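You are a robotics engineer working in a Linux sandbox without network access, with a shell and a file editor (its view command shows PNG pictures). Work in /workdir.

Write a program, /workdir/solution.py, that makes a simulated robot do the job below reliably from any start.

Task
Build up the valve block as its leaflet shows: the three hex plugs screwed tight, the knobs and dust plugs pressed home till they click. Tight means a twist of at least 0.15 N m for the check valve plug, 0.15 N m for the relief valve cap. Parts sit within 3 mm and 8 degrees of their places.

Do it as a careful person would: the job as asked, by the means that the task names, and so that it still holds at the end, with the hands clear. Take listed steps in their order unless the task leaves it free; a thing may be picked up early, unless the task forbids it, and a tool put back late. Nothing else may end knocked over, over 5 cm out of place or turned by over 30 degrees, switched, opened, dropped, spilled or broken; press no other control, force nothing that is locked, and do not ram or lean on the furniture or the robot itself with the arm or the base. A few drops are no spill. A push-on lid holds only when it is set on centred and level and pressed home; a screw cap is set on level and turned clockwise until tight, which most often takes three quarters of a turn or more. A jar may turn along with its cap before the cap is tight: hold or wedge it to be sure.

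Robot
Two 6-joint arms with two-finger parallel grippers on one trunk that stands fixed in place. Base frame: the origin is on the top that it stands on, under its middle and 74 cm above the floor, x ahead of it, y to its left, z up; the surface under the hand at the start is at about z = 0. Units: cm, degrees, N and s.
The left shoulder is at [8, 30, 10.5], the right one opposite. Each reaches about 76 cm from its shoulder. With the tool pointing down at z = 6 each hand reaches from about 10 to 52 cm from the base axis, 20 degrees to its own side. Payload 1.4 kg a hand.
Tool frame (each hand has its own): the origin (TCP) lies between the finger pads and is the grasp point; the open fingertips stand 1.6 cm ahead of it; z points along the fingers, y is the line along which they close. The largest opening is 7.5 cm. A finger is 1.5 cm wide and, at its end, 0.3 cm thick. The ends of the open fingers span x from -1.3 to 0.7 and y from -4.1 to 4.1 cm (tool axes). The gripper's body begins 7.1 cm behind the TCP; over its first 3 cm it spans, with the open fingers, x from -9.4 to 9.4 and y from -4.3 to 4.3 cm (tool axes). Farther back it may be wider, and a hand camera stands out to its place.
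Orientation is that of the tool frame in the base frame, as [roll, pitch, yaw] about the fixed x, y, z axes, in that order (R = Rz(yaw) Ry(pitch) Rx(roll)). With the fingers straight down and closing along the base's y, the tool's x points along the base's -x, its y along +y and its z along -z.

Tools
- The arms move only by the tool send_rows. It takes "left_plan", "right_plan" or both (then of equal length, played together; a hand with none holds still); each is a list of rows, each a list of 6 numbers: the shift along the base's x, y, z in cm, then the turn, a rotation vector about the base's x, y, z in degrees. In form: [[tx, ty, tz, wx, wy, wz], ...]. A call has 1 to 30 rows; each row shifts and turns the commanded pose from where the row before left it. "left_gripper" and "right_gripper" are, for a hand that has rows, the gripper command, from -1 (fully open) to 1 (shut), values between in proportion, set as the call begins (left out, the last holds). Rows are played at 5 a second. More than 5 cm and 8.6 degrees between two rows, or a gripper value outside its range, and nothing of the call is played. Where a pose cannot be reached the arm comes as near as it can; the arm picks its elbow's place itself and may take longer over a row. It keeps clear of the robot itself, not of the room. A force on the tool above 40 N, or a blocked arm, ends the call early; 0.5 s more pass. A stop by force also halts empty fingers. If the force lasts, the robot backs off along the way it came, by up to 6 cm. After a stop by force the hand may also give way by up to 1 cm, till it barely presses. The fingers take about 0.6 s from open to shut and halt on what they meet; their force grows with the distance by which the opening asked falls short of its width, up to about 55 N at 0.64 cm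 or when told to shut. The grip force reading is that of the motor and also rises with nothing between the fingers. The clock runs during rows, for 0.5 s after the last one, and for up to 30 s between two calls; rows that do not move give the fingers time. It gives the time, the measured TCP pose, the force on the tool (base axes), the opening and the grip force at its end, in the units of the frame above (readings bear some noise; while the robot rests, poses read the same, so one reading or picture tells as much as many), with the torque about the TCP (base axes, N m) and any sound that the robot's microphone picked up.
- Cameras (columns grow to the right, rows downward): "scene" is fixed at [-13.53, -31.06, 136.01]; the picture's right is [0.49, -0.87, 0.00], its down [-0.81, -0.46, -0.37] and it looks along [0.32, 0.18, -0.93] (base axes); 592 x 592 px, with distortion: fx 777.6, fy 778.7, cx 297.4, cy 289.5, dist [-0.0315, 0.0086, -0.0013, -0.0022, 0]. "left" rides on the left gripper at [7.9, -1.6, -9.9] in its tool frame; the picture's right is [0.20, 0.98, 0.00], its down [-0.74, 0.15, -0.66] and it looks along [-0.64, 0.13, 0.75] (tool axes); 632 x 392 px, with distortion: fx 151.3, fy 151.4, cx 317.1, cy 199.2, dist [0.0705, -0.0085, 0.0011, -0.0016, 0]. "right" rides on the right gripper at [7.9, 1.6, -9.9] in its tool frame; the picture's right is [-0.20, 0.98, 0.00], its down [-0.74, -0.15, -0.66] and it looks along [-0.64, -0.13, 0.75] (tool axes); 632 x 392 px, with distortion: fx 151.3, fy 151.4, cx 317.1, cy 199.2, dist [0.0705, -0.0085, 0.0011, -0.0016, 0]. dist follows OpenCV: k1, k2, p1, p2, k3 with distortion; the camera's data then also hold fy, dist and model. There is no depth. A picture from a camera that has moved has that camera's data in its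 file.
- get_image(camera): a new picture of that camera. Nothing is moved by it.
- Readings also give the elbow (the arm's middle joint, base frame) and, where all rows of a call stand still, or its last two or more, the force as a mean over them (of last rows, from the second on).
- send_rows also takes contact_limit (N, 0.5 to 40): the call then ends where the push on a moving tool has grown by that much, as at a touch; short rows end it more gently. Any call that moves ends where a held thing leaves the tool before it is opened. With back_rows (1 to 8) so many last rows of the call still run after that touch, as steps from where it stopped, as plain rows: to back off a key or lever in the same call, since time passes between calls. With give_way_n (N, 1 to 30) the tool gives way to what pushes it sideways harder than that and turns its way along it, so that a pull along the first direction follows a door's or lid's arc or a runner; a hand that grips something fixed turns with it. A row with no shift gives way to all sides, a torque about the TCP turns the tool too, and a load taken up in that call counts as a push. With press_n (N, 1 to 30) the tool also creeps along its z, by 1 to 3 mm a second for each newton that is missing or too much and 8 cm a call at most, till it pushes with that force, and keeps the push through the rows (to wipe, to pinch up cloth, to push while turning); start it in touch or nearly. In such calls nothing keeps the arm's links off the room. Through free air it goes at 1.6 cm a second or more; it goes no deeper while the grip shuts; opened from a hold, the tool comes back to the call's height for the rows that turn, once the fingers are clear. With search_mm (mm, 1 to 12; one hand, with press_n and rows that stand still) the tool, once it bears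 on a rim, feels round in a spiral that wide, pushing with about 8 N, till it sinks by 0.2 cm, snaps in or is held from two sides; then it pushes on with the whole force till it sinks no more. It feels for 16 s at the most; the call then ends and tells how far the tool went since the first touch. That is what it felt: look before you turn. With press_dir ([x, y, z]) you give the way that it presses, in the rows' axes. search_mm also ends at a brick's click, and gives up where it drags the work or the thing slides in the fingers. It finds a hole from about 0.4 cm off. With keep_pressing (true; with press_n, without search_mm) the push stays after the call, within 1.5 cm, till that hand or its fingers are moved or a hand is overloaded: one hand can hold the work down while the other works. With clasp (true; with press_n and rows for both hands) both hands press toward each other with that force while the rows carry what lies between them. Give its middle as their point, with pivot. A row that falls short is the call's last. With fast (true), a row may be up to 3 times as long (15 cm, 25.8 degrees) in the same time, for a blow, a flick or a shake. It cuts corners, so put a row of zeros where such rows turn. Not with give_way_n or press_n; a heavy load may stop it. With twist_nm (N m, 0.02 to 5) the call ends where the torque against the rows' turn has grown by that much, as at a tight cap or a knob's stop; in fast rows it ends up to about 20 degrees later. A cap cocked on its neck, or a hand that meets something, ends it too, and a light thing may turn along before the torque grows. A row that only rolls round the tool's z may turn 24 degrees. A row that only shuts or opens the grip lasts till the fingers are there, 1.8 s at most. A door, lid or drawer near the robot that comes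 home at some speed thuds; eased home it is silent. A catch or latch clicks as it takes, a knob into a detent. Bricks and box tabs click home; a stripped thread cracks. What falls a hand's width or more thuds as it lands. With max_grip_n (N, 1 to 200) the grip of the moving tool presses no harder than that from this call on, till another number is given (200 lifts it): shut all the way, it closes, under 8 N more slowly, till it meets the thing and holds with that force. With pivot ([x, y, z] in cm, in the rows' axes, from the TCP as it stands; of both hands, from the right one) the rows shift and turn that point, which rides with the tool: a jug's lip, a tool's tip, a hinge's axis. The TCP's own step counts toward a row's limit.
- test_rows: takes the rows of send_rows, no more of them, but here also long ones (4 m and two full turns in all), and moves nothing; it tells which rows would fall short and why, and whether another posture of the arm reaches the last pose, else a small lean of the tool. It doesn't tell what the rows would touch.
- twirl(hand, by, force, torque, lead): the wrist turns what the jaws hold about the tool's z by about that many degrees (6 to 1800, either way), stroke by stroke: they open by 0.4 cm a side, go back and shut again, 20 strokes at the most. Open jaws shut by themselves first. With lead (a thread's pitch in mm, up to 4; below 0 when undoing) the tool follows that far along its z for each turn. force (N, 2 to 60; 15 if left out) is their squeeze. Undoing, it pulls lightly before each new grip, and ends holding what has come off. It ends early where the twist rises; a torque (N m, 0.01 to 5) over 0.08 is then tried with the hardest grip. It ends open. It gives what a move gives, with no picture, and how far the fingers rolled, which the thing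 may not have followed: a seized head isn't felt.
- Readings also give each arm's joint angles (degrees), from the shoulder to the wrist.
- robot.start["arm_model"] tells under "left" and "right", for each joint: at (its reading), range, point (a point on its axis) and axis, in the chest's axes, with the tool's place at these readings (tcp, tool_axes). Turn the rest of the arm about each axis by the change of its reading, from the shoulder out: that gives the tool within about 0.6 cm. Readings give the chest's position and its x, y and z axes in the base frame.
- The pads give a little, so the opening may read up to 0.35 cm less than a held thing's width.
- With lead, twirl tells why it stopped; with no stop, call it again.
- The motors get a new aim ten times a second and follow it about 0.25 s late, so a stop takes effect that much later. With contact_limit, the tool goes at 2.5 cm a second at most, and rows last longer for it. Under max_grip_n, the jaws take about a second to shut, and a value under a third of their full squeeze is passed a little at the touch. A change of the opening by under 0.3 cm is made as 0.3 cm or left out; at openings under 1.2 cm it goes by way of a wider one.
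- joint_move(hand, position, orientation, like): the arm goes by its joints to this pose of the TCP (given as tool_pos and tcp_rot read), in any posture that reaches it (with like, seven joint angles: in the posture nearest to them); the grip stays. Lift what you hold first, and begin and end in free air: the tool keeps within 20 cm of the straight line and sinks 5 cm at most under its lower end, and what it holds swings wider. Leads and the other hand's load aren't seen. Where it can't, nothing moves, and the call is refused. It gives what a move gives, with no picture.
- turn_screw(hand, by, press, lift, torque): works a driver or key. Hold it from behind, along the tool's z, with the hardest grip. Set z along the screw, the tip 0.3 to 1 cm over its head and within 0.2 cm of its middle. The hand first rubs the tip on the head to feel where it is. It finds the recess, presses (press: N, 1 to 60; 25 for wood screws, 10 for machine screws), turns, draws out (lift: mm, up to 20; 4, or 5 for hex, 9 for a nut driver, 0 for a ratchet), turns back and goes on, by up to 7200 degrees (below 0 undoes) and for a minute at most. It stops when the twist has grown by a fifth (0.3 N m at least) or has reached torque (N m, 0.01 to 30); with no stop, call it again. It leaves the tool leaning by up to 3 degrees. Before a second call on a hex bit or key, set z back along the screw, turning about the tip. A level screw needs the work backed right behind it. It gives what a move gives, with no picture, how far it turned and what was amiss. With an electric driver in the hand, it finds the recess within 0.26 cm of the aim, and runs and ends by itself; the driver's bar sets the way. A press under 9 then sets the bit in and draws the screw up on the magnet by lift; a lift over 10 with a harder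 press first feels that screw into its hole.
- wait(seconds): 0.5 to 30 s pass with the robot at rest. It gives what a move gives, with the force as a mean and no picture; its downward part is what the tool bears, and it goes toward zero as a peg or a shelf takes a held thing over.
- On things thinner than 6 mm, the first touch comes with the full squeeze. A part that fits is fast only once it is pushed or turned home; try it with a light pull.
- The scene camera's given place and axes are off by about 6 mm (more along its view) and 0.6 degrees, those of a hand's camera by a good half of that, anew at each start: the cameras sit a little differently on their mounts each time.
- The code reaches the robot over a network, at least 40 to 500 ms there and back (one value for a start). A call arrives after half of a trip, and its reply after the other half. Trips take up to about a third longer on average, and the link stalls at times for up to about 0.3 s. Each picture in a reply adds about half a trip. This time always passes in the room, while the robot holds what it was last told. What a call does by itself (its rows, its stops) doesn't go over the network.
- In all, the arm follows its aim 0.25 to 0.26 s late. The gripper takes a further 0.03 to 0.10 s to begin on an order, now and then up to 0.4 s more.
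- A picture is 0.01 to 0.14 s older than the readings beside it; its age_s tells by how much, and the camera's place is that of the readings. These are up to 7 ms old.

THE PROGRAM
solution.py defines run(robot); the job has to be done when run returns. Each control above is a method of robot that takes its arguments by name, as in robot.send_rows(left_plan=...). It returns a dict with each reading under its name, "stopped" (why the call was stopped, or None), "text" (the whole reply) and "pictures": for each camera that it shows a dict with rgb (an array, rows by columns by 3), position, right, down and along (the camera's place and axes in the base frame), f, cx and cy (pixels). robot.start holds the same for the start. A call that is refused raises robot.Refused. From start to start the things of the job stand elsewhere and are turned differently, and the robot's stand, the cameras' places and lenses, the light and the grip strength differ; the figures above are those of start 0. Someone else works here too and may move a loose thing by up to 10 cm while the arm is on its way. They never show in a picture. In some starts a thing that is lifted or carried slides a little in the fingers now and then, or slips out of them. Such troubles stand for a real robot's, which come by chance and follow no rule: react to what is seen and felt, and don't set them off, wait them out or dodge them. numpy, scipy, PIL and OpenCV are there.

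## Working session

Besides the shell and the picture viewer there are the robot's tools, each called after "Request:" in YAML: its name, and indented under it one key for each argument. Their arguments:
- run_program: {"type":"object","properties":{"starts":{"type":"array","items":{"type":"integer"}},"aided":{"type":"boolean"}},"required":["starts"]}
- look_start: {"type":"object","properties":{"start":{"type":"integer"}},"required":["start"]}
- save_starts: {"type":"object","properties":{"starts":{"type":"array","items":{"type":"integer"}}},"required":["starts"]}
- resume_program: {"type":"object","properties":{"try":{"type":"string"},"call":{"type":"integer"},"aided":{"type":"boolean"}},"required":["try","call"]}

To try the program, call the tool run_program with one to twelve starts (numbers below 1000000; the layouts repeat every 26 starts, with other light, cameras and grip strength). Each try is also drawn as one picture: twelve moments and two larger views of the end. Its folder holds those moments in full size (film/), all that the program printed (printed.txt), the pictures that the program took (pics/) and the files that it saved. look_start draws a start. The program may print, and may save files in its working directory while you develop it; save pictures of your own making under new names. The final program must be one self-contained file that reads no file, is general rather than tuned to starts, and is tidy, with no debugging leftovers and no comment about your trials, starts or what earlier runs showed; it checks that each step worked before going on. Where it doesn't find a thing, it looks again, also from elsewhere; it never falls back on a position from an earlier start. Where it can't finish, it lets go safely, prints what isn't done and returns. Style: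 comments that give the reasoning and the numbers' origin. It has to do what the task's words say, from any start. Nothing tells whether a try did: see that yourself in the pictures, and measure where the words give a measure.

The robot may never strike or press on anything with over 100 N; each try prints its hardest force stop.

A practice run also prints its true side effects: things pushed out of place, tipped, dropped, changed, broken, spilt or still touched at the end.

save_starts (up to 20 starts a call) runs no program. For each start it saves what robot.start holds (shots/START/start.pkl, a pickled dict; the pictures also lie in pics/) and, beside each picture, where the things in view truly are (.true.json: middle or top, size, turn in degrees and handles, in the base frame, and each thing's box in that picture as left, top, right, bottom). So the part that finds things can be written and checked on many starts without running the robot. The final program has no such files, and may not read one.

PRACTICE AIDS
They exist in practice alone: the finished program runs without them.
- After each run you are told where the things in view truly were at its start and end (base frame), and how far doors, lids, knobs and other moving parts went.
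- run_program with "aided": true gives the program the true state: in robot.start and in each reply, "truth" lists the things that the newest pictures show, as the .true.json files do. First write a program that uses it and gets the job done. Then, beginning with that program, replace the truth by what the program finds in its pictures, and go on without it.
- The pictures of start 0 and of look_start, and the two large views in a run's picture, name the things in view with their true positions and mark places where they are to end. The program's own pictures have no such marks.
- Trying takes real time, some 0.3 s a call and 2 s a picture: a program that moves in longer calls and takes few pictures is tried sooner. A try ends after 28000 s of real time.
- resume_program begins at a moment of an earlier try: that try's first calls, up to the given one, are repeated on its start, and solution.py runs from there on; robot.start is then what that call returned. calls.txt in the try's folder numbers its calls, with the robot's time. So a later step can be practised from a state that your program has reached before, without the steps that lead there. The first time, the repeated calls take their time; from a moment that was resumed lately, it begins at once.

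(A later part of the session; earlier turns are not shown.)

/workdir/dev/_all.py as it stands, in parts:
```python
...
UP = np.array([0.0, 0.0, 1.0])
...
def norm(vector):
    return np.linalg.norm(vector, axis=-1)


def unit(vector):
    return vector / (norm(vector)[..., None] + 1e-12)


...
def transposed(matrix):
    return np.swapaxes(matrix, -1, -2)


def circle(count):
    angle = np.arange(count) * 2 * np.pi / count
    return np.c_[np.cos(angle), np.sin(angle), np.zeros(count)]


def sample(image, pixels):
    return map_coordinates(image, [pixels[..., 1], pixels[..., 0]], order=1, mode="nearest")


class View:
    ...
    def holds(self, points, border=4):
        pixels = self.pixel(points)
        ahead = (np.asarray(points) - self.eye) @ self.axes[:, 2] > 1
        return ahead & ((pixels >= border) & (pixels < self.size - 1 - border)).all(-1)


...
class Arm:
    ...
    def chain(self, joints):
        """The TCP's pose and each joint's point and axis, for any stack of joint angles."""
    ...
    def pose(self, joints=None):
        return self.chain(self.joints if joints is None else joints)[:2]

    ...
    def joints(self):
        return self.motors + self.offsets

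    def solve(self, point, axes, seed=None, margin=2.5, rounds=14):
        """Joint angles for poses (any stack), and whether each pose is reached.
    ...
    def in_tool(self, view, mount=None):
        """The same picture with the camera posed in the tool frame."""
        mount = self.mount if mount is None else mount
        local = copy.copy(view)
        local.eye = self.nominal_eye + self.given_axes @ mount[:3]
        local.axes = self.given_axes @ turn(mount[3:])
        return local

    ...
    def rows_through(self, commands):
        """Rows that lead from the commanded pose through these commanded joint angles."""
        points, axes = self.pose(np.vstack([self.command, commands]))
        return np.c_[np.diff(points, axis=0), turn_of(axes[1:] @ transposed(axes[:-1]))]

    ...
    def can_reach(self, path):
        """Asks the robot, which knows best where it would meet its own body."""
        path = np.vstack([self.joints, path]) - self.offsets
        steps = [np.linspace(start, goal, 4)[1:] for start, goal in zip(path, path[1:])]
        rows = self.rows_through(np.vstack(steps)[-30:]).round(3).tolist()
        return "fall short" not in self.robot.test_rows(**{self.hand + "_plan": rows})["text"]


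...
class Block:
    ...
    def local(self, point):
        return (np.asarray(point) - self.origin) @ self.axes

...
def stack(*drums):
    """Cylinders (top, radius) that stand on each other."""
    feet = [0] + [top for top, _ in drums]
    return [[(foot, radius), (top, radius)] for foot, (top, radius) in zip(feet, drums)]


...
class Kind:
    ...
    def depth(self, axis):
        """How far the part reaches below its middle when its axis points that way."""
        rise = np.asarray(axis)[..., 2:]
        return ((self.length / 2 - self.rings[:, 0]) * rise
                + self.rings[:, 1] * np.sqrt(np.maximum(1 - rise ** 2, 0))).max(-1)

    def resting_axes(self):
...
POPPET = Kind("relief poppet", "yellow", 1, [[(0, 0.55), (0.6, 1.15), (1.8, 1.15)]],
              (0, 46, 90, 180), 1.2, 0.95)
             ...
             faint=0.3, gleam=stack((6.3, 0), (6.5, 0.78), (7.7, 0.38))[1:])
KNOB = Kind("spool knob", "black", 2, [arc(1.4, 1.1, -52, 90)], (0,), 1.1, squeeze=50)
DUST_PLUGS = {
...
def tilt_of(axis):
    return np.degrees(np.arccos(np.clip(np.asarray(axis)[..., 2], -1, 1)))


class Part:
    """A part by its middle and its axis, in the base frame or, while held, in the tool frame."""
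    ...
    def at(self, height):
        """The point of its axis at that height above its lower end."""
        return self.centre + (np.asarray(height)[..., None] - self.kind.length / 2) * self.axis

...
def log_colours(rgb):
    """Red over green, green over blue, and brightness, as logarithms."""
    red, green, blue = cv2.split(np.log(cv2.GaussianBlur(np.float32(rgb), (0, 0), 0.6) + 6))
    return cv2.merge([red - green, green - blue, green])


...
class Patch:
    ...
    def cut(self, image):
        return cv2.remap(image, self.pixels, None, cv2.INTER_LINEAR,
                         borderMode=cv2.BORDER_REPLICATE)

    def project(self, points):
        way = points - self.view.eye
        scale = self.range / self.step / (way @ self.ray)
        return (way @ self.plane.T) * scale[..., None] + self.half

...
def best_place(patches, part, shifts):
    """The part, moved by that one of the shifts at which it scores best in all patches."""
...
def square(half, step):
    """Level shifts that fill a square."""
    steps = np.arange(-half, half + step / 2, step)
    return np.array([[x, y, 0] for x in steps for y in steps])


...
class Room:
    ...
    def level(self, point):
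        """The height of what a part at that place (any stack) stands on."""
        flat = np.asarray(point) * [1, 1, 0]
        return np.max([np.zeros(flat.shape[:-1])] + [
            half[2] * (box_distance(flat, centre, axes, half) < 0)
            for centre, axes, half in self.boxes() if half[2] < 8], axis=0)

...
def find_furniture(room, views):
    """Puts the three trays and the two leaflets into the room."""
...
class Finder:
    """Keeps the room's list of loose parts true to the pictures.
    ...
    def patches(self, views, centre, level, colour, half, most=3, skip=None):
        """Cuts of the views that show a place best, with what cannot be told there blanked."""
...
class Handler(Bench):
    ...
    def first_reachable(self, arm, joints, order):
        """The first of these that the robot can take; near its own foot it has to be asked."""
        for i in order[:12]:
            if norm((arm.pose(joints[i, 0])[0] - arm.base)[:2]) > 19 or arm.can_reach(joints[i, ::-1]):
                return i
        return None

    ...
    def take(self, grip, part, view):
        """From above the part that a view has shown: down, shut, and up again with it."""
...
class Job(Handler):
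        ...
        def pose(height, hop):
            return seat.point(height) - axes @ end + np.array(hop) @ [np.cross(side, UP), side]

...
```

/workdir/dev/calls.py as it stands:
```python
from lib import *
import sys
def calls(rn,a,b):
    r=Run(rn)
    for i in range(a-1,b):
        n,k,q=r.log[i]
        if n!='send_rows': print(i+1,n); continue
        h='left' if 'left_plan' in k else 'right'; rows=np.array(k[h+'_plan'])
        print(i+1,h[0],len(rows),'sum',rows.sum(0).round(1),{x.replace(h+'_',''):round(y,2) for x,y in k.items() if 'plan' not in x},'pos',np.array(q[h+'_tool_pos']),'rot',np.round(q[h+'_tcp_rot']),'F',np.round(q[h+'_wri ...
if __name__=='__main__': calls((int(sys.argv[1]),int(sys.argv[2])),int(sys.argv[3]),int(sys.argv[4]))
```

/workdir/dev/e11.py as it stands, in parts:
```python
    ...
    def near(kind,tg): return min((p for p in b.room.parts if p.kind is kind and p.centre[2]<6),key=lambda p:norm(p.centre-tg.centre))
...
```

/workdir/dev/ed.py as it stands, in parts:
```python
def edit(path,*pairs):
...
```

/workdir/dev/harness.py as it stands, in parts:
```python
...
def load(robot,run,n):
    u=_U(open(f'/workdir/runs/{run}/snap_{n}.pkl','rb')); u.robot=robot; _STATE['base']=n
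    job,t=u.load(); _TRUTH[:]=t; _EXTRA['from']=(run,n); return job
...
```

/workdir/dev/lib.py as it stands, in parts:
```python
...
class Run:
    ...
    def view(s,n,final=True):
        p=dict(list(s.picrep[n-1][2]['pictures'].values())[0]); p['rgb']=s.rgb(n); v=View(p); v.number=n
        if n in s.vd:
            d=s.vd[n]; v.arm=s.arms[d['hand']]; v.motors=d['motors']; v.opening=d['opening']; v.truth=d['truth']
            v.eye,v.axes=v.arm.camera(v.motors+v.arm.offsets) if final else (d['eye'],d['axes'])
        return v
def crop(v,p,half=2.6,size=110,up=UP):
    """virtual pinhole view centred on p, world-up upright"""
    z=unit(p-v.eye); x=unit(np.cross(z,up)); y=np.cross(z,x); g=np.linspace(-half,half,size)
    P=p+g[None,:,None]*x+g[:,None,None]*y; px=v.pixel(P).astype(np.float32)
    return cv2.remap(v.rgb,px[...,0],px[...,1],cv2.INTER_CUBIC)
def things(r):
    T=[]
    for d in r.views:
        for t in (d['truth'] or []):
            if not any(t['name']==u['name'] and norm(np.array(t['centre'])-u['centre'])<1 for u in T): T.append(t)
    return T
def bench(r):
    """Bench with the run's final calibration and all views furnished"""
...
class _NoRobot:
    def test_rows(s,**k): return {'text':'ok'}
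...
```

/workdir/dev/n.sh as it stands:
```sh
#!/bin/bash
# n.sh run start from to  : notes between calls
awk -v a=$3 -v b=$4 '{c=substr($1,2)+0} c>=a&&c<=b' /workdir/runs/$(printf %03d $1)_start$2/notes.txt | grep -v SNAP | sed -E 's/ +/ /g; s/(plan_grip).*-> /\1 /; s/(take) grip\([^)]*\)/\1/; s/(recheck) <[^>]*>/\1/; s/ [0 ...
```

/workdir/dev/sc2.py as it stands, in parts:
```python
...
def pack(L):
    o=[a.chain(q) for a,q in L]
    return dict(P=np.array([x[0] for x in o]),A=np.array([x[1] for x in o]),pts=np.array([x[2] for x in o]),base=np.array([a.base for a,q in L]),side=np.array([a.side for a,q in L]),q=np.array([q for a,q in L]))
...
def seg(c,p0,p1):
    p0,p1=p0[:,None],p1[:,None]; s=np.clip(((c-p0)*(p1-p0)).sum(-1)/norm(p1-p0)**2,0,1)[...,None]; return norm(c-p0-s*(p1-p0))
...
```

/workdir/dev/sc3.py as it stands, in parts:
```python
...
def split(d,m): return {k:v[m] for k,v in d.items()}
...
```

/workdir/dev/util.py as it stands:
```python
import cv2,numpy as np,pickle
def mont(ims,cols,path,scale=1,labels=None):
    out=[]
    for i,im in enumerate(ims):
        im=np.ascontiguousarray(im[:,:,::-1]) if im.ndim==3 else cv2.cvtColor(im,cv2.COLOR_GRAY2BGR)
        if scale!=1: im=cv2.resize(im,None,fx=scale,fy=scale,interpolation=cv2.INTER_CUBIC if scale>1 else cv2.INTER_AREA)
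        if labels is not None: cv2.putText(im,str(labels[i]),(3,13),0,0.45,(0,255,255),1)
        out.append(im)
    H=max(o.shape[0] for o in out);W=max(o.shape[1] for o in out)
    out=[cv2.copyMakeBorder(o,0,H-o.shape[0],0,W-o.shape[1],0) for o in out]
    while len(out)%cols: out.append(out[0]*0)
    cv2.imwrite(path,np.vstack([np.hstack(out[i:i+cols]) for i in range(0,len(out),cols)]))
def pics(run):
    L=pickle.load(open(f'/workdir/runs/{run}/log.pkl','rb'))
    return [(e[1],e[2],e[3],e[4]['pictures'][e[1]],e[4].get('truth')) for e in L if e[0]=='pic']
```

```bash
cd /workdir/dev; export OMP_NUM_THREADS=1; cat > sc5.py <<'P'
from sc2 import *
import glob,os
def G3(x,d,op=7.5,full=False):
    n=len(d['P']); s=(7.5-op)/2
    S=np.array([[x[0],x[1],x[2],x[3]],[x[4],0,x[5],x[6]]]+[[x[7+4*i],sg*(x[8+4*i]-s),x[9+4*i],x[10+4*i]] for i in range(3) for sg in(-1,1)])
    loc=S[None,:,:3]*np.c_[np.ones(n),d['side'],np.ones(n)][:,None]
    c=d['P'][:,None]+np.einsum('nij,nkj->nki',d['A'],loc); one=np.ones((n,1)); sh,el=d['pts'][:,1],d['pts'][:,2]; y=x[19:]
    g=np.stack([seg(c,d['base']+[0,-y[0],y[1]],d['base']+[0,y[0],y[1]])-y[2], seg(c,sh,el)-3.5,
       seg(c,one*[y[3],0,0],one*[y[3],0,y[4]])-y[5], seg(c,one*[y[3],0,0],one*[y[3],0,50])-y[6]],1)-S[:,3]
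    return g if full else g.min((1,2))
x=np.r_[8.6,-2,-11.7,2.6, -5,-16,5.5, -.4,5,-5.8,2.8, -7.1,4.4,-5.8,3.4, -.4,3.6,-.5,2.55, 7.2,4.1,3.1, -.7,4.2,4.6,.5]; x0=x.copy()
for fs in (.5,.25): x=least_squares(lambda x:np.r_[G3(x,B),np.minimum(G3(x,F),0),0.15*(x-x0)],x,loss='soft_l1',f_scale=fs,max_nfev=60).x
print(np.percentile(G3(x,B),[0,1,5,25,50,75,95,99,100])); print(x)
for d in sorted(glob.glob('/workdir/runs/02[89]*')):
    r=Run(os.path.basename(d)); last=None
    for i,e in enumerate(r.log):
        t=e[2].get('text','')
        if e[0]=='send_rows' and "robot's body" in t:
            h='left' if 'left_plan' in e[1] else 'right'; a=r.arms[h]; q=np.array(e[2][h+'_joint angles'])[a.used]; a.shift=np.zeros(3)
            if last is not None and abs(q-last).max()<3: continue
            last=q; p=pack([(a,q)]); w=e[2][h+'_width']; g=G3(x,p,7.5,True)[0]
            print(r.name,i+1,q.round(),w,G3(x,p).round(1),G3(x,p,w).round(1),np.unravel_index(g.argmin(),g.shape))
P
python sc5.py | sed 's/np.int64//g'
```

```text
[-2.21 -1.42 -0.78 -0.19  0.01  0.22  0.64  1.06  3.57]
[  8.49  -1.98 -11.95   2.76  -8.96 -17.53   2.47  -0.56   5.15  -6.13   2.92  -7.16   4.47  -6.07   3.53  -0.41   3.61  -0.69   2.76   7.01   4.24   3.06  -0.6    4.69   4.32   0.08]
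029_start104 77 [ 20. -19. 133.  59.  90.  -4.] 4.59 [0.6] [0.6] ((1), (0))
029_start104 85 [ 15. -24. 146.  58.  89.  18.] 5.39 [0.6] [0.6] ((1), (0))
029_start112 111 [-67. -50. 157.  22.  85.  -3.] 2.11 [0.4] [0.4] ((0), (0))
029_start112 158 [-64. -46. 156.  22.  89.  -5.] 2.11 [0.1] [0.1] ((0), (0))
029_start112 161 [-67. -51. 161.  18.  84.  -1.] 2.11 [0.1] [0.1] ((0), (0))
029_start113 152 [ 68. -48. 157.  23.  86.  -9.] 1.32 [-1.] [-1.] ((0), (0))
029_start113 180 [-65. -41. 156.  19.  78.  -7.] 1.35 [0.5] [0.5] ((0), (0))
029_start113 182 [-69. -45. 156.  22.  78.  -7.] 1.35 [0.1] [0.1] ((0), (0))
029_start113 184 [-74. -42. 155.  22.  71. -14.] 1.35 [-0.6] [-0.6] ((0), (0))
029_start113 186 [-78. -39. 153.  23.  65. -19.] 1.35 [-0.6] [-0.6] ((0), (0))
029_start113 190 [-76. -43. 156.  19.  73. -12.] 1.35 [-0.6] [-0.6] ((0), (0))
029_start113 262 [-75. -43. 155.  21.  76. -10.] 1.35 [-0.5] [-0.5] ((0), (0))
029_start113 266 [-76. -43. 155.  20.  79.  -7.] 1.35 [-0.2] [-0.2] ((0), (0))
029_start119 111 [-39. -15. 146.  60.  87.  19.] 5.37 [-0.2] [0.7] ((0), (7))
```

```bash
cd /workdir/dev; cat ed.py; python - <<'P'
from ed import edit
edit('20',
('''        links = np.stack([points[..., 4, :], wrist, (2 * wrist + elbow) / 3,
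                          (wrist + 2 * elbow) / 3], -2)
        return np.concatenate([centres, links], -2), np.r_[local[:, 3], 4.5, 5.5, 4.0, 4.0]
''','''        links = np.stack([points[..., 4, :], wrist, (2 * wrist + elbow) / 3,
                          (wrist + 2 * elbow) / 3, elbow], -2)
        return np.concatenate([centres, links], -2), np.r_[local[:, 3], 4.5, 5.5, 4.0, 4.0, 5.5]

    def own_gap(self, joints):
        """How far the hand is from where the robot stops it short of its own body.

        The robot's padded shapes, as fitted to the answers of test_rows; good to 0.7 cm.
        """
        point, axes, points, _ = self.chain(joints)
        balls = np.array([[8.5, -2.0 * self.side, -12.0, 2.8], [-9.0, 0, -17.5, 2.5]] + [
            [x, sign * y, z, radius] for sign in (-1, 1) for x, y, z, radius in (
                (-0.6, 5.2, -6.1, 2.9), (-7.2, 4.5, -6.1, 3.5), (-0.4, 3.6, -0.7, 2.8))])
        centres = point[..., None, :] + balls[:, :3] @ transposed(axes)
        gaps = []
        for start, end, radius in ((points[..., 1, None, :], points[..., 2, None, :], 3.5),
                                   (self.base + [0, -7, 4.2], self.base + [0, 7, 4.2], 3.1),
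                                   (np.array([-0.6, 0, 0]), np.array([-0.6, 0, 4.7]), 4.3)):
            share = ((centres - start) * (end - start)).sum(-1) / norm(end - start) ** 2
            nearest = start + np.clip(share, 0, 1)[..., None] * (end - start)
            gaps.append((norm(centres - nearest) - radius - balls[:, 3]).min(-1))
        return np.min(gaps, axis=0)
'''),
('    def can_reach(self, path):',None,'''    def can_reach(self, path):
        """Whether the robot lets the hand pass these postures, with room for corrections.

        It knows best where it would meet its own body, so it is asked wherever that is near.
        """
        path = np.asarray(path)
        if self.own_gap(path).min() > 2.2:
            return True
        point, axes = self.pose(path[-1])
        around = self.solve(point + 0.6 * circle(4) - 0.6 * UP, axes, path[-1], margin=0)[0]
        way_there = np.linspace(self.joints, path[0], 6)[1:-1]
        rows = self.rows_through(np.vstack([way_there, path, around]) - self.offsets)
        text = self.robot.test_rows(**{self.hand + "_plan": rows.round(3).tolist()})["text"]
        short = re.findall(r"\\d+", text.split("(")[0]) if "fall short" in text else []
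        return all(int(row) <= len(way_there) for row in short)
'''))
edit('10',('import copy\n','import copy\nimport re\n'))
edit('50',
('        points = arm.chain(joints)[2]\n','        # With the wrist over','''        gap = np.minimum(gap, arm.own_gap(joints) + 0.4)
        points = arm.chain(joints)[2]
'''),
('''(middle + [0, -69, 0], np.eye(3), np.array([99, 20, 99]))]  # the bench's end wall''',
 '''(middle + [0, -69, 0], np.eye(3), np.array([99, 20, 99])),  # the bench's end wall
                (middle + [-58, -60, 0], np.eye(3), np.array([20, 20, 99]))]  # its corner behind'''))
edit('70',
('''        """The first of these that the robot can take; near its own foot it has to be asked."""
        for i in order[:12]:
            if norm((arm.pose(joints[i, 0])[0] - arm.base)[:2]) > 19 or arm.can_reach(joints[i, ::-1]):
                return i
        return None
''','''        """The first of these pairs of postures that the robot lets the arm take."""
        return next((i for i in order[:25] if arm.can_reach(joints[i, ::-1])), None)
'''),
('''                    if self.first_reachable(arm, joints[None], [0]) is not None:''','''                    if arm.can_reach(joints[::-1]):'''))
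edit('80',('''            if norm((point - arm.base)[:2]) > 21 or arm.can_reach([joints[0, 1], *joints[::2, 0]]):''','''            if arm.can_reach([joints[0, 1], *joints[::2, 0]]):'''))
P
python - <<'P'
from lib import *
ims=[];lab=[]
for s in (104,108,109,112,113,119,123):
    r=Run((29,s)); T=[t for t in things(r) if t['name']=='spool knob']
    for n,d in r.vd.items():
        if 'look_at' in d.get('why',[]) and 'fetch' not in d['why']:
            v=r.view(n); P=[p for p in d['parts'] if p[0]=='spool knob']
            i=[k for k,e in r.vd.items() if 'look_at' in e.get('why',[])].index(n)//2
            c=P[i][1]; t=min(T,key=lambda t:norm(c-t['centre']))
            im=crop(v,c,2.0,150).astype(float); ims.append(np.clip(im*1.8,0,255).astype(np.uint8)); w=v.eye-c
            lab.append(f"{s} t{t['tilt'] if norm(c-t['centre'])<2 else '?'} d{norm(w):.0f} e{90-tilt_of(unit(w)):.0f}")
mont(ims,8,'/workdir/v/a.png',1,lab)
P
```

```text
def edit(path,*pairs):
    path=path if path.startswith('/') else __import__('glob').glob('/workdir/src/'+path+'*')[0]
    s=open(path).read()
    for p in pairs:
        if len(p)==2:
            a,b=p; assert s.count(a)==1,(path,a,s.count(a)); s=s.replace(a,b)
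        else:
            a,z,b=p; assert s.count(a)==1,(path,a,s.count(a)); i=s.index(a); j=s.index(z,i+1) if z else len(s); s=s[:i]+b+s[j:]
    open(path,'w').write(s)
```

View /workdir/v/a.png

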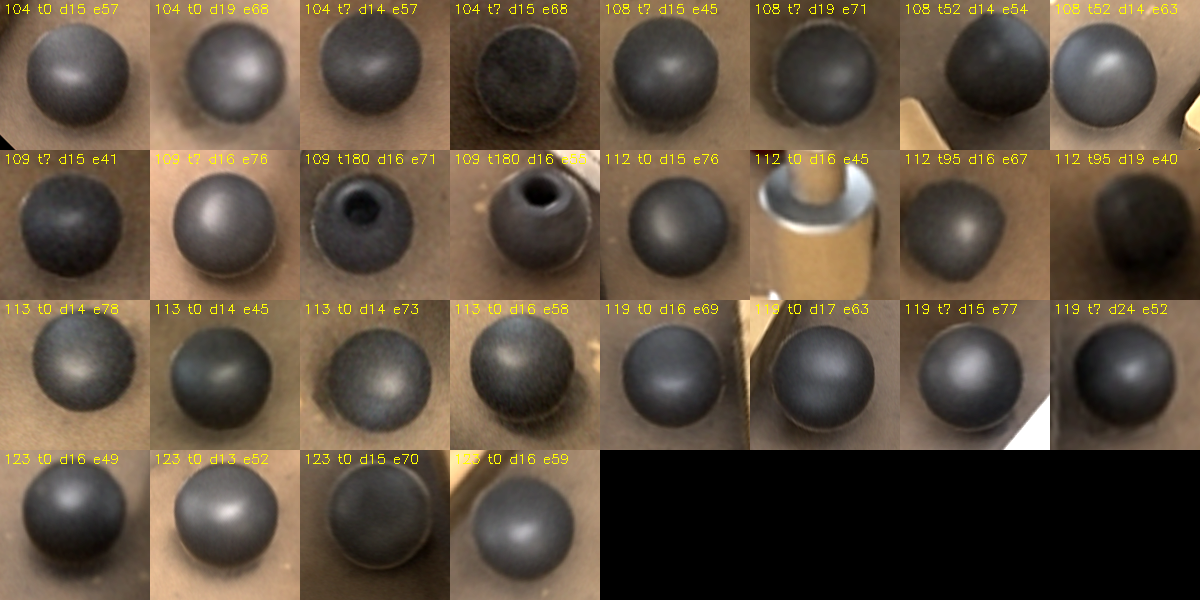

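```bash
cd /workdir/dev; export OMP_NUM_THREADS=1
python - <<'P'
from lib import *
import glob,json,collections
odd=collections.defaultdict(dict); cnt=collections.defaultdict(list)
def add(L,T):
    for t in T or []:
        if 'centre' not in t or 'tilt' not in t: continue
        if not any(u['name']==t['name'] and norm(np.array(u['centre'])-t['centre'])<1 for u in cnt[L]):
            cnt[L].append(t)
for d in glob.glob('/workdir/shots/*'):
    for f in glob.glob(d+'/pics/*.true.json'):
        j=json.load(open(f)); add(int(os.path.basename(d))%26, j if isinstance(j,list) else j.get('things'))
for d in glob.glob('/workdir/runs/0*'):
    try: L=pickle.load(open(d+'/log.pkl','rb'))
    except Exception: continue
    if isinstance(L,dict) and 'views' in L and 'from' not in L['extra']:
        for v in L['views'][:30]: add(int(d.split('start')[1])%26,v['truth'])
for L in sorted(cnt):
    print(L,len(cnt[L]),sum(t['name']=='spool knob' for t in cnt[L]),[(t['name'],t['tilt']) for t in cnt[L] if 5<t['tilt'] and 'ball' not in t['name'] and not('spring' in t['name'] and t['tilt']>172)])
ims=[];lab=[]
for s,c,ns in ((119,[33.6,5.7,1.0],range(8,36)),(123,[37.8,36.3,1.5],range(8,39))):
    r=Run((29,s))
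    for n in ns:
        v=r.view(n,False); w=v.eye-c
        if v.holds(np.array(c),15) and norm(w)<27 and r.vd[n]['load'] is None: ims.append(crop(v,np.array(c),2.3,150)); lab.append(f"{s} p{n} d{norm(w):.0f} e{90-tilt_of(unit(w)):.0f}")
    for n in ns:
        if r.vd[n]['load']: v=r.view(n); ims.append(crop(v.arm.in_tool(v),r.vd[n]['load'][1],2.3,150,-UP)); lab.append(f"held {n}")
mont(ims,8,'/workdir/v/a.png',1,lab)
P
```

```text
0 19 2 [('check valve plug', 109)]
1 19 2 [('relief spring', 90)]
2 17 1 []
3 20 2 []
4 16 1 [('spool knob', 52)]
5 17 1 [('spool knob', 180)]
6 18 2 []
7 16 1 []
8 18 2 [('relief spring', 90), ('spool knob', 95)]
9 19 2 [('return spring', 90), ('relief spring', 90)]
10 16 1 [('check spring', 90)]
11 17 1 []
12 19 2 [('check valve plug', 109), ('spool knob', 180)]
13 19 2 []
14 18 2 []
15 18 2 [('relief poppet', 46)]
16 16 1 []
17 16 1 []
18 16 1 []
19 19 2 [('check valve plug', 15)]
20 16 1 []
21 16 1 []
22 16 1 [('spool knob', 180)]
23 16 1 []
24 20 2 [('relief poppet', 46), ('relief spring', 90)]
25 16 1 []
```

View /workdir/v/a.png

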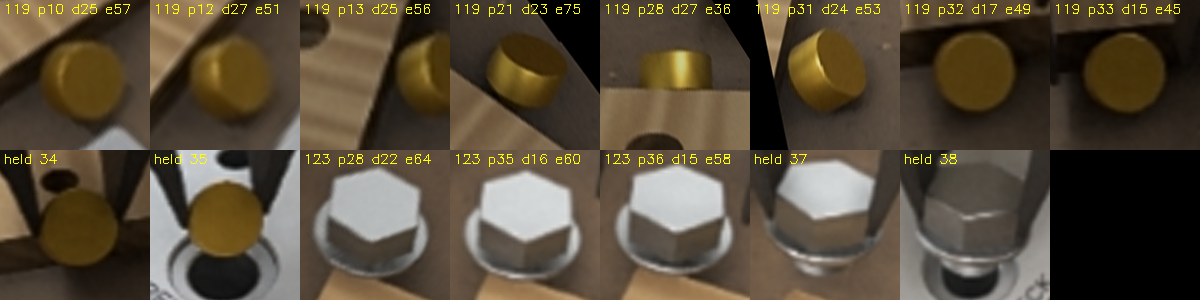

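```bash
cd /workdir/dev; export OMP_NUM_THREADS=1; cat > pp.py <<'P'
from lib import *
import time
for rn in [(29,119),(29,104),(29,108),(29,109),(29,112),(29,113),(29,123),(10,50),(10,41),(10,45),(10,34)]:
    r=Run(rn); b=bench(r); V=[v for v in b.views if v.opening>7 and v.eye[2]>14 and 'look_at' not in r.vd[v.number].get('why',[]) and 'fetch' not in r.vd[v.number].get('why',[])]; find_furniture(b.room,V); f=Finder(b.room)
    t=[t for t in things(r) if 'poppet' in t['name']][0]; c=np.array(t['centre']); level=b.room.level(c)
    out=[]
    for most in (1,3,5):
        P=f.patches(V,np.r_[c[:2],level+1.1],level,'yellow',2.1,most)
        if not P: continue
        S=[best_place(P,Part(POPPET,np.r_[c[:2],level+POPPET.depth(a)],a),square(1,.1)) for a in POPPET.resting_axes()]
        best={}
        for p in S:
            k=round(float(tilt_of(p.axis)))
            if k not in best or p.gain>best[k].gain: best[k]=p
        out.append(f"{[p.view.number for p in P]} "+' '.join(f"{k}:{p.gain:.2f}/{p.match:.2f}" for k,p in best.items()))
    print(rn,t['tilt']); [print('    ',o) for o in out[1:]]
P
python pp.py
```

```text
(29, 119) 46
     [21, 13, 10] 0:3.26/0.64 46:3.37/0.65 90:2.96/0.71 180:2.98/0.62
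     [21, 13, 10, 12, 18] 0:3.25/0.64 46:3.35/0.68 90:2.99/0.68 180:2.91/0.61
(29, 104) 0
     [29, 9, 15] 0:3.09/0.59 46:2.67/0.52 90:2.50/0.53 180:2.48/0.51
     [29, 9, 15, 12, 16] 0:3.27/0.62 46:2.99/0.59 90:2.72/0.57 180:2.66/0.55
(29, 108) 0
     [18, 14, 15] 0:3.82/0.80 46:3.10/0.68 90:2.95/0.68 180:2.60/0.57
     [18, 14, 15, 16, 9] 0:3.69/0.75 46:3.00/0.60 90:2.87/0.67 180:2.29/0.49
(29, 109) 0
     [8, 31, 16] 0:3.59/0.70 46:3.23/0.63 90:3.02/0.70 180:2.83/0.58
     [8, 31, 16, 7, 18] 0:3.67/0.70 46:3.50/0.69 90:3.11/0.67 180:2.98/0.61
(29, 112) 0
     [20, 19, 13] 0:3.62/0.81 46:3.09/0.72 90:2.84/0.74 180:2.91/0.68
     [20, 19, 13, 18, 12] 0:3.59/0.75 46:3.28/0.73 90:2.98/0.70 180:2.93/0.65
(29, 113) 0
     [17, 14, 22] 0:2.95/0.62 46:2.44/0.54 90:2.34/0.57 180:2.15/0.48
     [17, 14, 22, 15, 12] 0:2.61/0.52 46:2.01/0.42 90:1.97/0.46 180:1.74/0.37
(29, 123) 0
     [29, 7, 1] 0:3.62/0.68 46:3.39/0.67 90:3.22/0.71 180:3.16/0.64
     [29, 7, 1, 14, 17] 0:3.66/0.69 46:3.19/0.62 90:3.11/0.68 180:3.05/0.62
(10, 50) 46
     [18, 15, 20] 0:3.29/0.71 46:3.20/0.64 90:2.92/0.76 180:2.81/0.62
     [18, 15, 20, 13, 7] 0:2.27/0.52 46:2.22/0.50 90:2.11/0.60 180:1.89/0.47
(10, 41) 46
     [9, 14, 18] 0:2.20/0.50 46:2.35/0.55 90:2.23/0.65 180:1.91/0.48
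     [9, 14, 18, 28, 15] 0:2.10/0.47 46:2.35/0.57 90:2.12/0.60 180:1.68/0.43
(10, 45) 0
     [18, 14, 16] 0:3.98/0.76 46:3.79/0.73 90:3.24/0.78 180:3.18/0.65
     [18, 14, 16, 8, 21] 0:3.74/0.72 46:3.62/0.71 90:3.11/0.74 180:3.04/0.62
(10, 34) 0
     [20, 21, 18] 0:3.06/0.67 46:2.71/0.63 90:2.54/0.67 180:2.26/0.53
     [20, 21, 18, 17, 19] 0:3.05/0.65 46:2.66/0.61 90:2.47/0.61 180:1.94/0.44
```

```bash
cd /workdir/dev; export OMP_NUM_THREADS=1; cat > pp.py <<'P'
from lib import *
import time
for rn in [(29,119),(10,50),(10,41),(29,104),(29,108),(29,109),(29,112),(29,113),(29,123),(10,45),(10,34)]:
    r=Run(rn); b=bench(r); V=[v for v in b.views if v.eye[2]>10 and v.opening>3 and not r.vd[v.number].get('load') and v.number<34]; find_furniture(b.room,[v for v in V if v.opening>7 and v.eye[2]>14]); f=Finder(b.room)
    t=[t for t in things(r) if 'poppet' in t['name']][0]; c=np.array(t['centre']); level=b.room.level(c)
    P=f.patches(V,np.r_[c[:2],level+1.1],level,'yellow',2.1,6); A=POPPET.resting_axes()
    S=np.array([[best_place([p],Part(POPPET,np.r_[c[:2],level+POPPET.depth(a)],a),square(1,.1)).gain for a in A] for p in P])
    T=np.round(tilt_of(np.array(A))); tot=S.mean(0); j=np.flatnonzero(T==46)[tot[T==46].argmax()]
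    print(rn,t['tilt'],'ratio',(tot[j]/tot[0]).round(2),' '.join(f"p{p.view.number}:d{p.range:.0f}:{s[j]/s[0]:.2f}" for p,s in zip(P,S)))
P
python pp.py
```

```text
(29, 119) 46 ratio 1.07 p33:d16:1.13 p32:d17:1.09 p21:d23:0.99 p31:d24:1.12 p13:d25:1.01 p10:d25:1.06
(10, 50) 46 ratio 0.97 p18:d21:1.03 p15:d23:0.94 p20:d23:0.93 p13:d25:1.22 p7:d30:0.38
(10, 41) 46 ratio 1.16 p9:d26:1.01 p14:d27:1.11 p18:d27:1.13 p28:d31:1.15 p15:d32:1.61 p13:d32:1.55
(29, 104) 0 ratio 0.89 p29:d20:0.59 p32:d23:0.75 p9:d27:0.88 p15:d30:1.03 p12:d31:0.93 p16:d32:1.05
(29, 108) 0 ratio 0.83 p18:d19:0.80 p14:d23:0.85 p15:d24:0.76 p16:d27:0.74 p9:d29:0.83 p19:d32:1.00
(29, 109) 0 ratio 0.92 p8:d24:0.96 p31:d26:1.04 p16:d27:0.77 p7:d27:1.02 p18:d28:1.01 p22:d28:0.70
(29, 112) 0 ratio 0.92 p20:d20:0.81 p19:d24:0.75 p13:d26:0.99 p18:d28:0.95 p12:d34:1.08
(29, 113) 0 ratio 0.78 p17:d22:0.45 p14:d24:0.96 p22:d25:0.72 p15:d26:0.89 p12:d26:-3.64 p10:d26:0.81
(29, 123) 0 ratio 0.88 p29:d21:0.86 p7:d25:0.94 p1:d28:0.78 p14:d29:0.91 p17:d30:0.87 p11:d30:0.92
(10, 45) 0 ratio 0.99 p18:d24:0.78 p14:d24:1.07 p16:d25:1.05 p8:d26:0.89 p21:d26:1.10 p19:d27:1.08
(10, 34) 0 ratio 0.86 p20:d24:0.93 p21:d24:0.88 p18:d25:0.70 p17:d30:0.81 p19:d31:0.98 p8:d33:0.72
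```

```bash
cd /workdir/dev; export OMP_NUM_THREADS=1; sed -n 1,42p ../src/55_find.py | head -24; cat > kn.py <<'P'
from lib import *
def hole(patch,centre):
    light=log_colours(patch.cut(patch.view.rgb))[...,2]
    aside=square(0.9,0.05)[:,:2]; aside=aside[norm(aside)<0.92]
    ways=aside@patch.plane-np.sqrt(1-norm(aside)**2)[:,None]*patch.ray
    first=unit(np.cross(ways,patch.plane[0])); spokes=circle(8)[:,:2]@np.stack([first,np.cross(ways,first)],1)
    inner,outer=(sample(light,patch.project(centre+1.1*ways[:,None]+radius*spokes)) for radius in(0.2,0.68))
    depth=np.sort(outer,1)[:,:3].mean(1)-inner.mean(1)
    return depth.max(),ways[depth.argmax()]
res={}
for rn in [(29,104),(29,108),(29,109),(29,112),(29,113),(29,119),(29,123),(9,12),(10,50),(10,45)]:
    r=Run(rn); b=bench(r); V=[v for v in b.views if v.eye[2]>10 and v.opening>3 and not r.vd[v.number].get('load') and v.number<38]; find_furniture(b.room,[v for v in V if v.opening>7 and v.eye[2]>14]); f=Finder(b.room)
    K=[(np.array(t['centre']),t['tilt']) for t in things(r) if 'knob' in t['name']]
    for p in r.vd[max(n for n in r.vd if n<35)].get('parts',[]):
        if 'knob' in p[0] and all(norm(p[1]-k[0])>2 for k in K): K.append((p[1],'?'))
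    for c,tilt in K:
        level=b.room.level(c); out=[]
        for p in f.patches(V,np.r_[c[:2],level+1.2],level,'black',2.0,6):
            k=best_place([p],Part(KNOB,np.r_[c[:2],level+1.25]),square(1,.1)); d,w=hole(p,k.at(1.1))
            out.append(f"d{p.range:.0f}:{d:.2f}"+(f"({tilt_of(-w):.0f})" if d>.25 else ''))
        print(rn,tilt,' '.join(out))
P
python kn.py
```

```text
# ---------------------------------------------------------------------------------------------
# Finding the trays, the leaflet and the loose parts
# ---------------------------------------------------------------------------------------------

GREYS = ("steel", "black", "rubber")
SPOOL_HOLE = np.array([8.7, 0.0, 0.0])  # in a tray's frame
PEGS = [np.array([x, y, 0.0]) for x in (-8.7, 2.9) for y in (6.2, -6.2)]


def alike(first, second):
    """Whether two colours can be taken for each other."""
    return first == second or {first, second} <= set(GREYS)


def best_of(find):
    return max(find.values(), key=lambda part: part.gain)


def bench_tint(views, block):
    """The bare bench's hue in one camera's views, taken before and behind the block."""
    spots = block.point([[x, y, -TOP] for x in (-15, -13, -11, 10, 12, 14) for y in range(-14, 15, 2)])
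    samples = []
    for view in views:
        pixels = view.pixel(spots[view.holds(spots)])
(29, 104) 0 d15:-0.05 d19:0.03 d22:-0.01 d25:0.01 d26:0.13 d28:0.07
(29, 104) ? d14:0.01 d15:0.12 d22:0.06 d25:0.03 d26:0.36(73) d27:0.10
(29, 108) 52 d14:-0.04 d15:0.04 d27:0.11 d30:0.12 d30:0.24 d33:0.09
(29, 108) ? d15:0.04 d19:0.03 d27:0.04 d29:0.03 d35:0.08
(29, 109) 180 d16:0.92(178) d16:1.47(168) d25:0.68(168) d27:1.06(173) d27:0.88(174) d31:0.73(174)
(29, 109) ? d15:0.09 d16:0.03 d23:0.03 d23:0.10 d24:0.05 d26:0.19
(29, 112) 0 d15:0.08 d16:0.16 d24:0.05 d27:0.15 d27:0.11 d33:0.31(75)
(29, 112) 95 d16:0.09 d19:0.21 d28:0.13 d30:0.15 d32:0.19 d36:0.16
(29, 113) 0 d14:0.09 d14:0.09 d23:0.10 d26:0.13 d26:0.20 d29:0.11
(29, 113) 0 d14:0.02 d16:0.04 d25:0.05 d30:-0.02 d30:-0.03 d34:0.01
(29, 119) 0 d16:0.06 d17:0.04 d22:-0.03 d25:0.12 d28:0.11 d29:0.33(92)
(29, 119) ? d15:0.04 d20:-0.11 d21:-0.01 d21:0.03 d22:-0.05 d22:-0.01
(29, 123) 0 d13:-0.05 d16:-0.04 d23:0.06 d25:0.09 d27:0.03 d29:0.22
(29, 123) 0 d15:0.02 d16:0.04 d26:0.09 d26:0.01 d28:0.01 d31:0.04
(9, 12) 0 d22:-0.05 d25:0.04 d27:-0.02 d38:0.14 d29:0.15
(9, 12) 180 d26:0.69(178) d30:0.26(73) d33:0.27(167)
(10, 50) 0 d22:0.12 d23:0.13 d24:0.13 d26:0.13 d35:0.19 d36:0.17
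(10, 50) 0 d21:0.05 d28:0.08 d32:0.05 d35:0.14
(10, 45) 0 d23:-0.02 d24:0.16 d29:0.15 d34:0.04
```

```bash
cd /workdir; grep -h "hover\|  take" runs/029_start1{04,12,13,19,23}/notes.txt | sed 's/grip(\(.*\) op.*q \[[^]]*\])/\1/; s/<[^>]*>//; s/pic[0-9]*//g' | cut -c1-170; W=230 dev/n.sh 29 123 107 146; cd dev; python calls.py 29 123 113 126
```

```text
[119 p38 236s]   take right tilt 12   -> None |  w 3.38 
[122 p39 242s]   hover right [relief valve cap +0.0] ->  |  w 3.38  again [0.31 0.   0.06] m0.62 local [ 0.23  0.11 -0.1 ]
[88 p36 205s]   take right tilt 12   -> None |  w 2.14 truth-belief(tool) [-0.05 -0.08  0.23] tilt 90
[109 p40 243s]   take right tilt 34   -> None |  w 2.11 truth-belief(tool) [-0.55 -0.09  0.53] tilt 90
[136 p44 285s]   take right tilt 12   -> None |  w 2.11 truth-belief(tool) [-0.27 -0.04  0.42] tilt 90
[157 p48 319s]   take right tilt 34   -> None |  w 2.11 truth-belief(tool) [-0.5  -0.15  0.43] tilt 90
[190 p52 368s]   take right tilt 34   -> None |  w 2.11 truth-belief(tool) [-0.04  0.07  0.25] tilt 90
[210 p55 402s]   take right tilt 0   -> None |  w 2.07 truth-belief(tool) [-0.03 -0.19  0.32] tilt 1
[213 p56 408s]   hover right [relief spring +0.0] ->  |  w 2.07 truth-belief(tool) [0.01 0.08 0.22] tilt 2 again [0.02 0.   0.  ] m0.41 local [ 0.09  0.01 -0.04]
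[251 p61 468s]   take right tilt 0   -> None |  w 2.24 
[277 p64 509s]   take right tilt 12   -> None |  w 2.21 
[297 p67 540s]   take right tilt 0   -> None |  w 1.56 
[300 p68 545s]   hover right [blue dust plug -9.5] ->  |  w 1.56  again [-0.02 -0.   -0.  ] m0.59 local [0.05 0.01 0.  ]
[99 p36 197s]   take left tilt 24   -> None |  w 2.11 truth-belief(tool) [-0.13 -0.13  0.09] tilt 90
[122 p39 230s]   take left tilt 0   -> None |  w 2.08 truth-belief(tool) [-0.24 -0.04  0.21] tilt 1
[125 p40 235s]   hover left [relief spring +0.0] ->  |  w 2.08 truth-belief(tool) [-0.37  0.02  0.29] tilt 1 again [-0. -0.  0.] m0.52 local [ 0.05 -0.11 -0.01]
[151 p45 276s]   take left tilt 12   -> None |  w 1.35 truth-belief(tool) [-0.34  0.18 -0.15] tilt 90
[179 p49 328s]   take right tilt 0   -> None |  w 1.39 truth-belief(tool) [-0.09  0.22  0.24] tilt 91
[88 p34 210s]   take right tilt 12   -> None |  w 2.17 truth-belief(tool) [-0.3  -0.03  0.38] tilt 45
[91 p35 215s]   hover right [relief poppet +0.0] ->  |  w 2.17 truth-belief(tool) [-0.38  0.1   0.34] tilt 45 again [-0.14 -0.    0.03] m0.37 local [-0.02  0.01  0.02]
[120 p39 261s]   take right tilt 12   -> None |  w 3.27 
[123 p40 268s]   hover right [relief valve cap +0.0] ->  |  w 3.27  again [-0.08  0.   -0.02] m0.59 local [ 0.21  0.2  -0.12]
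[147 p44 308s]   take left tilt 0   -> None |  w 1.76 truth-belief(tool) [0.23 0.03 0.07] tilt 1
[150 p45 314s]   hover left [steel ball +6.6] ->  |  w 1.76 truth-belief(tool) [ 0.01 -0.04  0.1 ] tilt 1 again [ 0.06 -0.    0.  ] m0.34 local [ 0.12 -0.09 -0.03]
[95 p37 215s]   take left tilt 0   -> None |  w 2.66 truth-belief(tool) [-0.17 -0.1  -0.31] tilt 17
[98 p38 220s]   hover left [check valve plug +6.6] ->  |  w 2.66 truth-belief(tool) [ 0.11 -0.22 -0.05] tilt 18 again [ 0.02 -0.    0.  ] m0.25 local [ 0.   -0.14 -0.04]
[143 p45 282s]   take left tilt 25   -> None |  w 0.5 truth-belief(tool) [-0.08 -0.4   0.18] tilt 2
[146 p46 289s]   hover left [check valve o-ring +6.6] ->  |  w 0.5 truth-belief(tool) [ 0.12 -0.2   0.11] tilt 1 again [ 0.19 -0.17 -0.08] m0.47 local [-0.07 -0.1  -0.05]
[107 p39] FIT [check valve o-ring +6.6] cpu 23
[108 p39] plan_grip grip(left tilt 25 op 1.8 direct True q [ 11. -17. 142. 68. 111. 33.]) | 
[112 p41] look_at <check valve o-ring [16.53 33.63 2.88] t0 g3.8 m0.60> -> pic41 | 
[112 p41] recheck pic41 -> <check valve o-ring [16.5 33.53 2.88] t0 g4.7 m0.66> | truth-belief [-0. 0.07 0.02] tilt 0
[113 p41] plan_grip grip(left tilt 25 op 1.8 direct True q [ 11. -17. 142. 68. 111. 33.]) | 
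[118 p41] touch grip(left tilt 25 op 1.8 direct True q [ 11. -17. 142. 68. 111. 33.]) -> -0.2879393528715639 | 
[125 p42] !! take Trouble the fingers shut to 0.0 cm, which is no check valve o-ring
[125 p42] RECOVER
[127 p42] FIT [check valve o-ring +6.6] cpu 24
[129 p42] plan_grip grip(left tilt 25 op 1.8 direct True q [ -4. -9. 137. 71. 107. 49.]) | 
[131 p43] recheck pic43 -> <check valve o-ring [16.02 33.98 2.88] t0 g3.4 m0.61> | truth-belief [ 0.48 -0.38 0.02] tilt 0
[132 p43] plan_grip grip(left tilt 25 op 1.8 direct True q [ -6. -10. 138. 70. 108. 47.]) | 
[136 p43] touch grip(left tilt 25 op 1.8 direct True q [ -6. -10. 138. 70. 108. 47.]) -> -0.27217877725450657 | 
[138 p44] look <check valve o-ring [16.1 33.72 2.88] t0 g2.9 m0.59> shift [0.05 0. 0. ] truth-belief [ 0.4 -0.12 0.02] tilt 0
[143 p45] in_hand left pic45 -> <check valve o-ring [-0.07 1.1 1.96] t155 g1.6 m0.43> | shift [-0.04 -0.04 -0.02]
[143 p45] take <check valve o-ring [16.1 33.72 2.88] t0 g3.4 m0.61> pic43 -> None | pic45 w 0.5 truth-belief(tool) [-0.08 -0.4 0.18] tilt 2
[146 p46] hover left [check valve o-ring +6.6] -> | pic46 w 0.5 truth-belief(tool) [ 0.12 -0.2 0.11] tilt 1 again [ 0.19 -0.17 -0.08] m0.47 local [-0.07 -0.1 -0.05]
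113 test_rows
114 l 11 sum [ -5.4  -6.8  -1.8  20.5  34.8 -23.1] {'gripper': 0.52} pos [17.29 31.22  6.38] rot [ 159.    3. -161.] F [-2.  2. -1.] w 1.8  
115 test_rows
116 l 4 sum [-0.6  0.3 -2.8  0.2  1.   1.1] {'gripper': 0.31} pos [17.03 31.4   4.34] rot [ 159.    3. -161.] F [-1.  0.  2.] w 2.59  
117 l 3 sum [-0.1 -0.4 -0.5 -0.9  0.4 -0.9] {} pos [16.93 31.3   3.87] rot [ 159.    3. -161.] F [0. 0. 0.] w 2.59  
118 l 3 sum [-0.   0.1 -0.5 -0.   0.2  0.2] {} pos [16.97 31.36  3.7 ] rot [ 159.    3. -161.] F [ 1. -1.  7.] w 2.59  
119 l 5 sum [ 0.8 -0.3  3.1 -0.4 -2.5  0.9] {'gripper': 0.52} pos [17.35 31.43  5.73] rot [ 159.    4. -161.] F [ 0. -0. -1.] w 1.76  
120 get_image
121 l 5 sum [-0.8 -0.3 -1.9 -0.4  2.5 -1.4] {} pos [16.92 31.08  4.6 ] rot [ 159.    2. -162.] F [0. 2. 1.] w 1.76  
122 l 4 sum [ 0.7  0.5  0.4  1.8 -1.9 -0.1] {} pos [17.01 31.25  4.64] rot [ 158.    3. -162.] F [ 0.  0. -1.] w 1.76  
123 l 5 sum [-0.6 -0.3 -0.9 -1.9  1.7  0.9] {} pos [17.2  31.15  4.14] rot [ 159.    3. -161.] F [ 0. -1.  2.] w 1.76  
124 l 7 sum [0. 0. 0. 0. 0. 0.] {'max_grip_n': 14, 'gripper': 1.0} pos [17.07 31.35  4.27] rot [ 158.    3. -161.] F [ 1. -1.  4.] w 0.0  
125 l 4 sum [0. 0. 0. 0. 0. 0.] {'max_grip_n': 200, 'gripper': 0.52} pos [17.15 31.2   4.16] rot [ 159.    2. -161.] F [-0. -1.  1.] w 1.8  
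126 l 4 sum [0. 0. 0. 0. 0. 0.] {'max_grip_n': 200, 'gripper': 0.39} pos [17.09 31.22  4.1 ] rot [ 159.    2. -161.] F [-0.  0.  1.] w 2.3  
```

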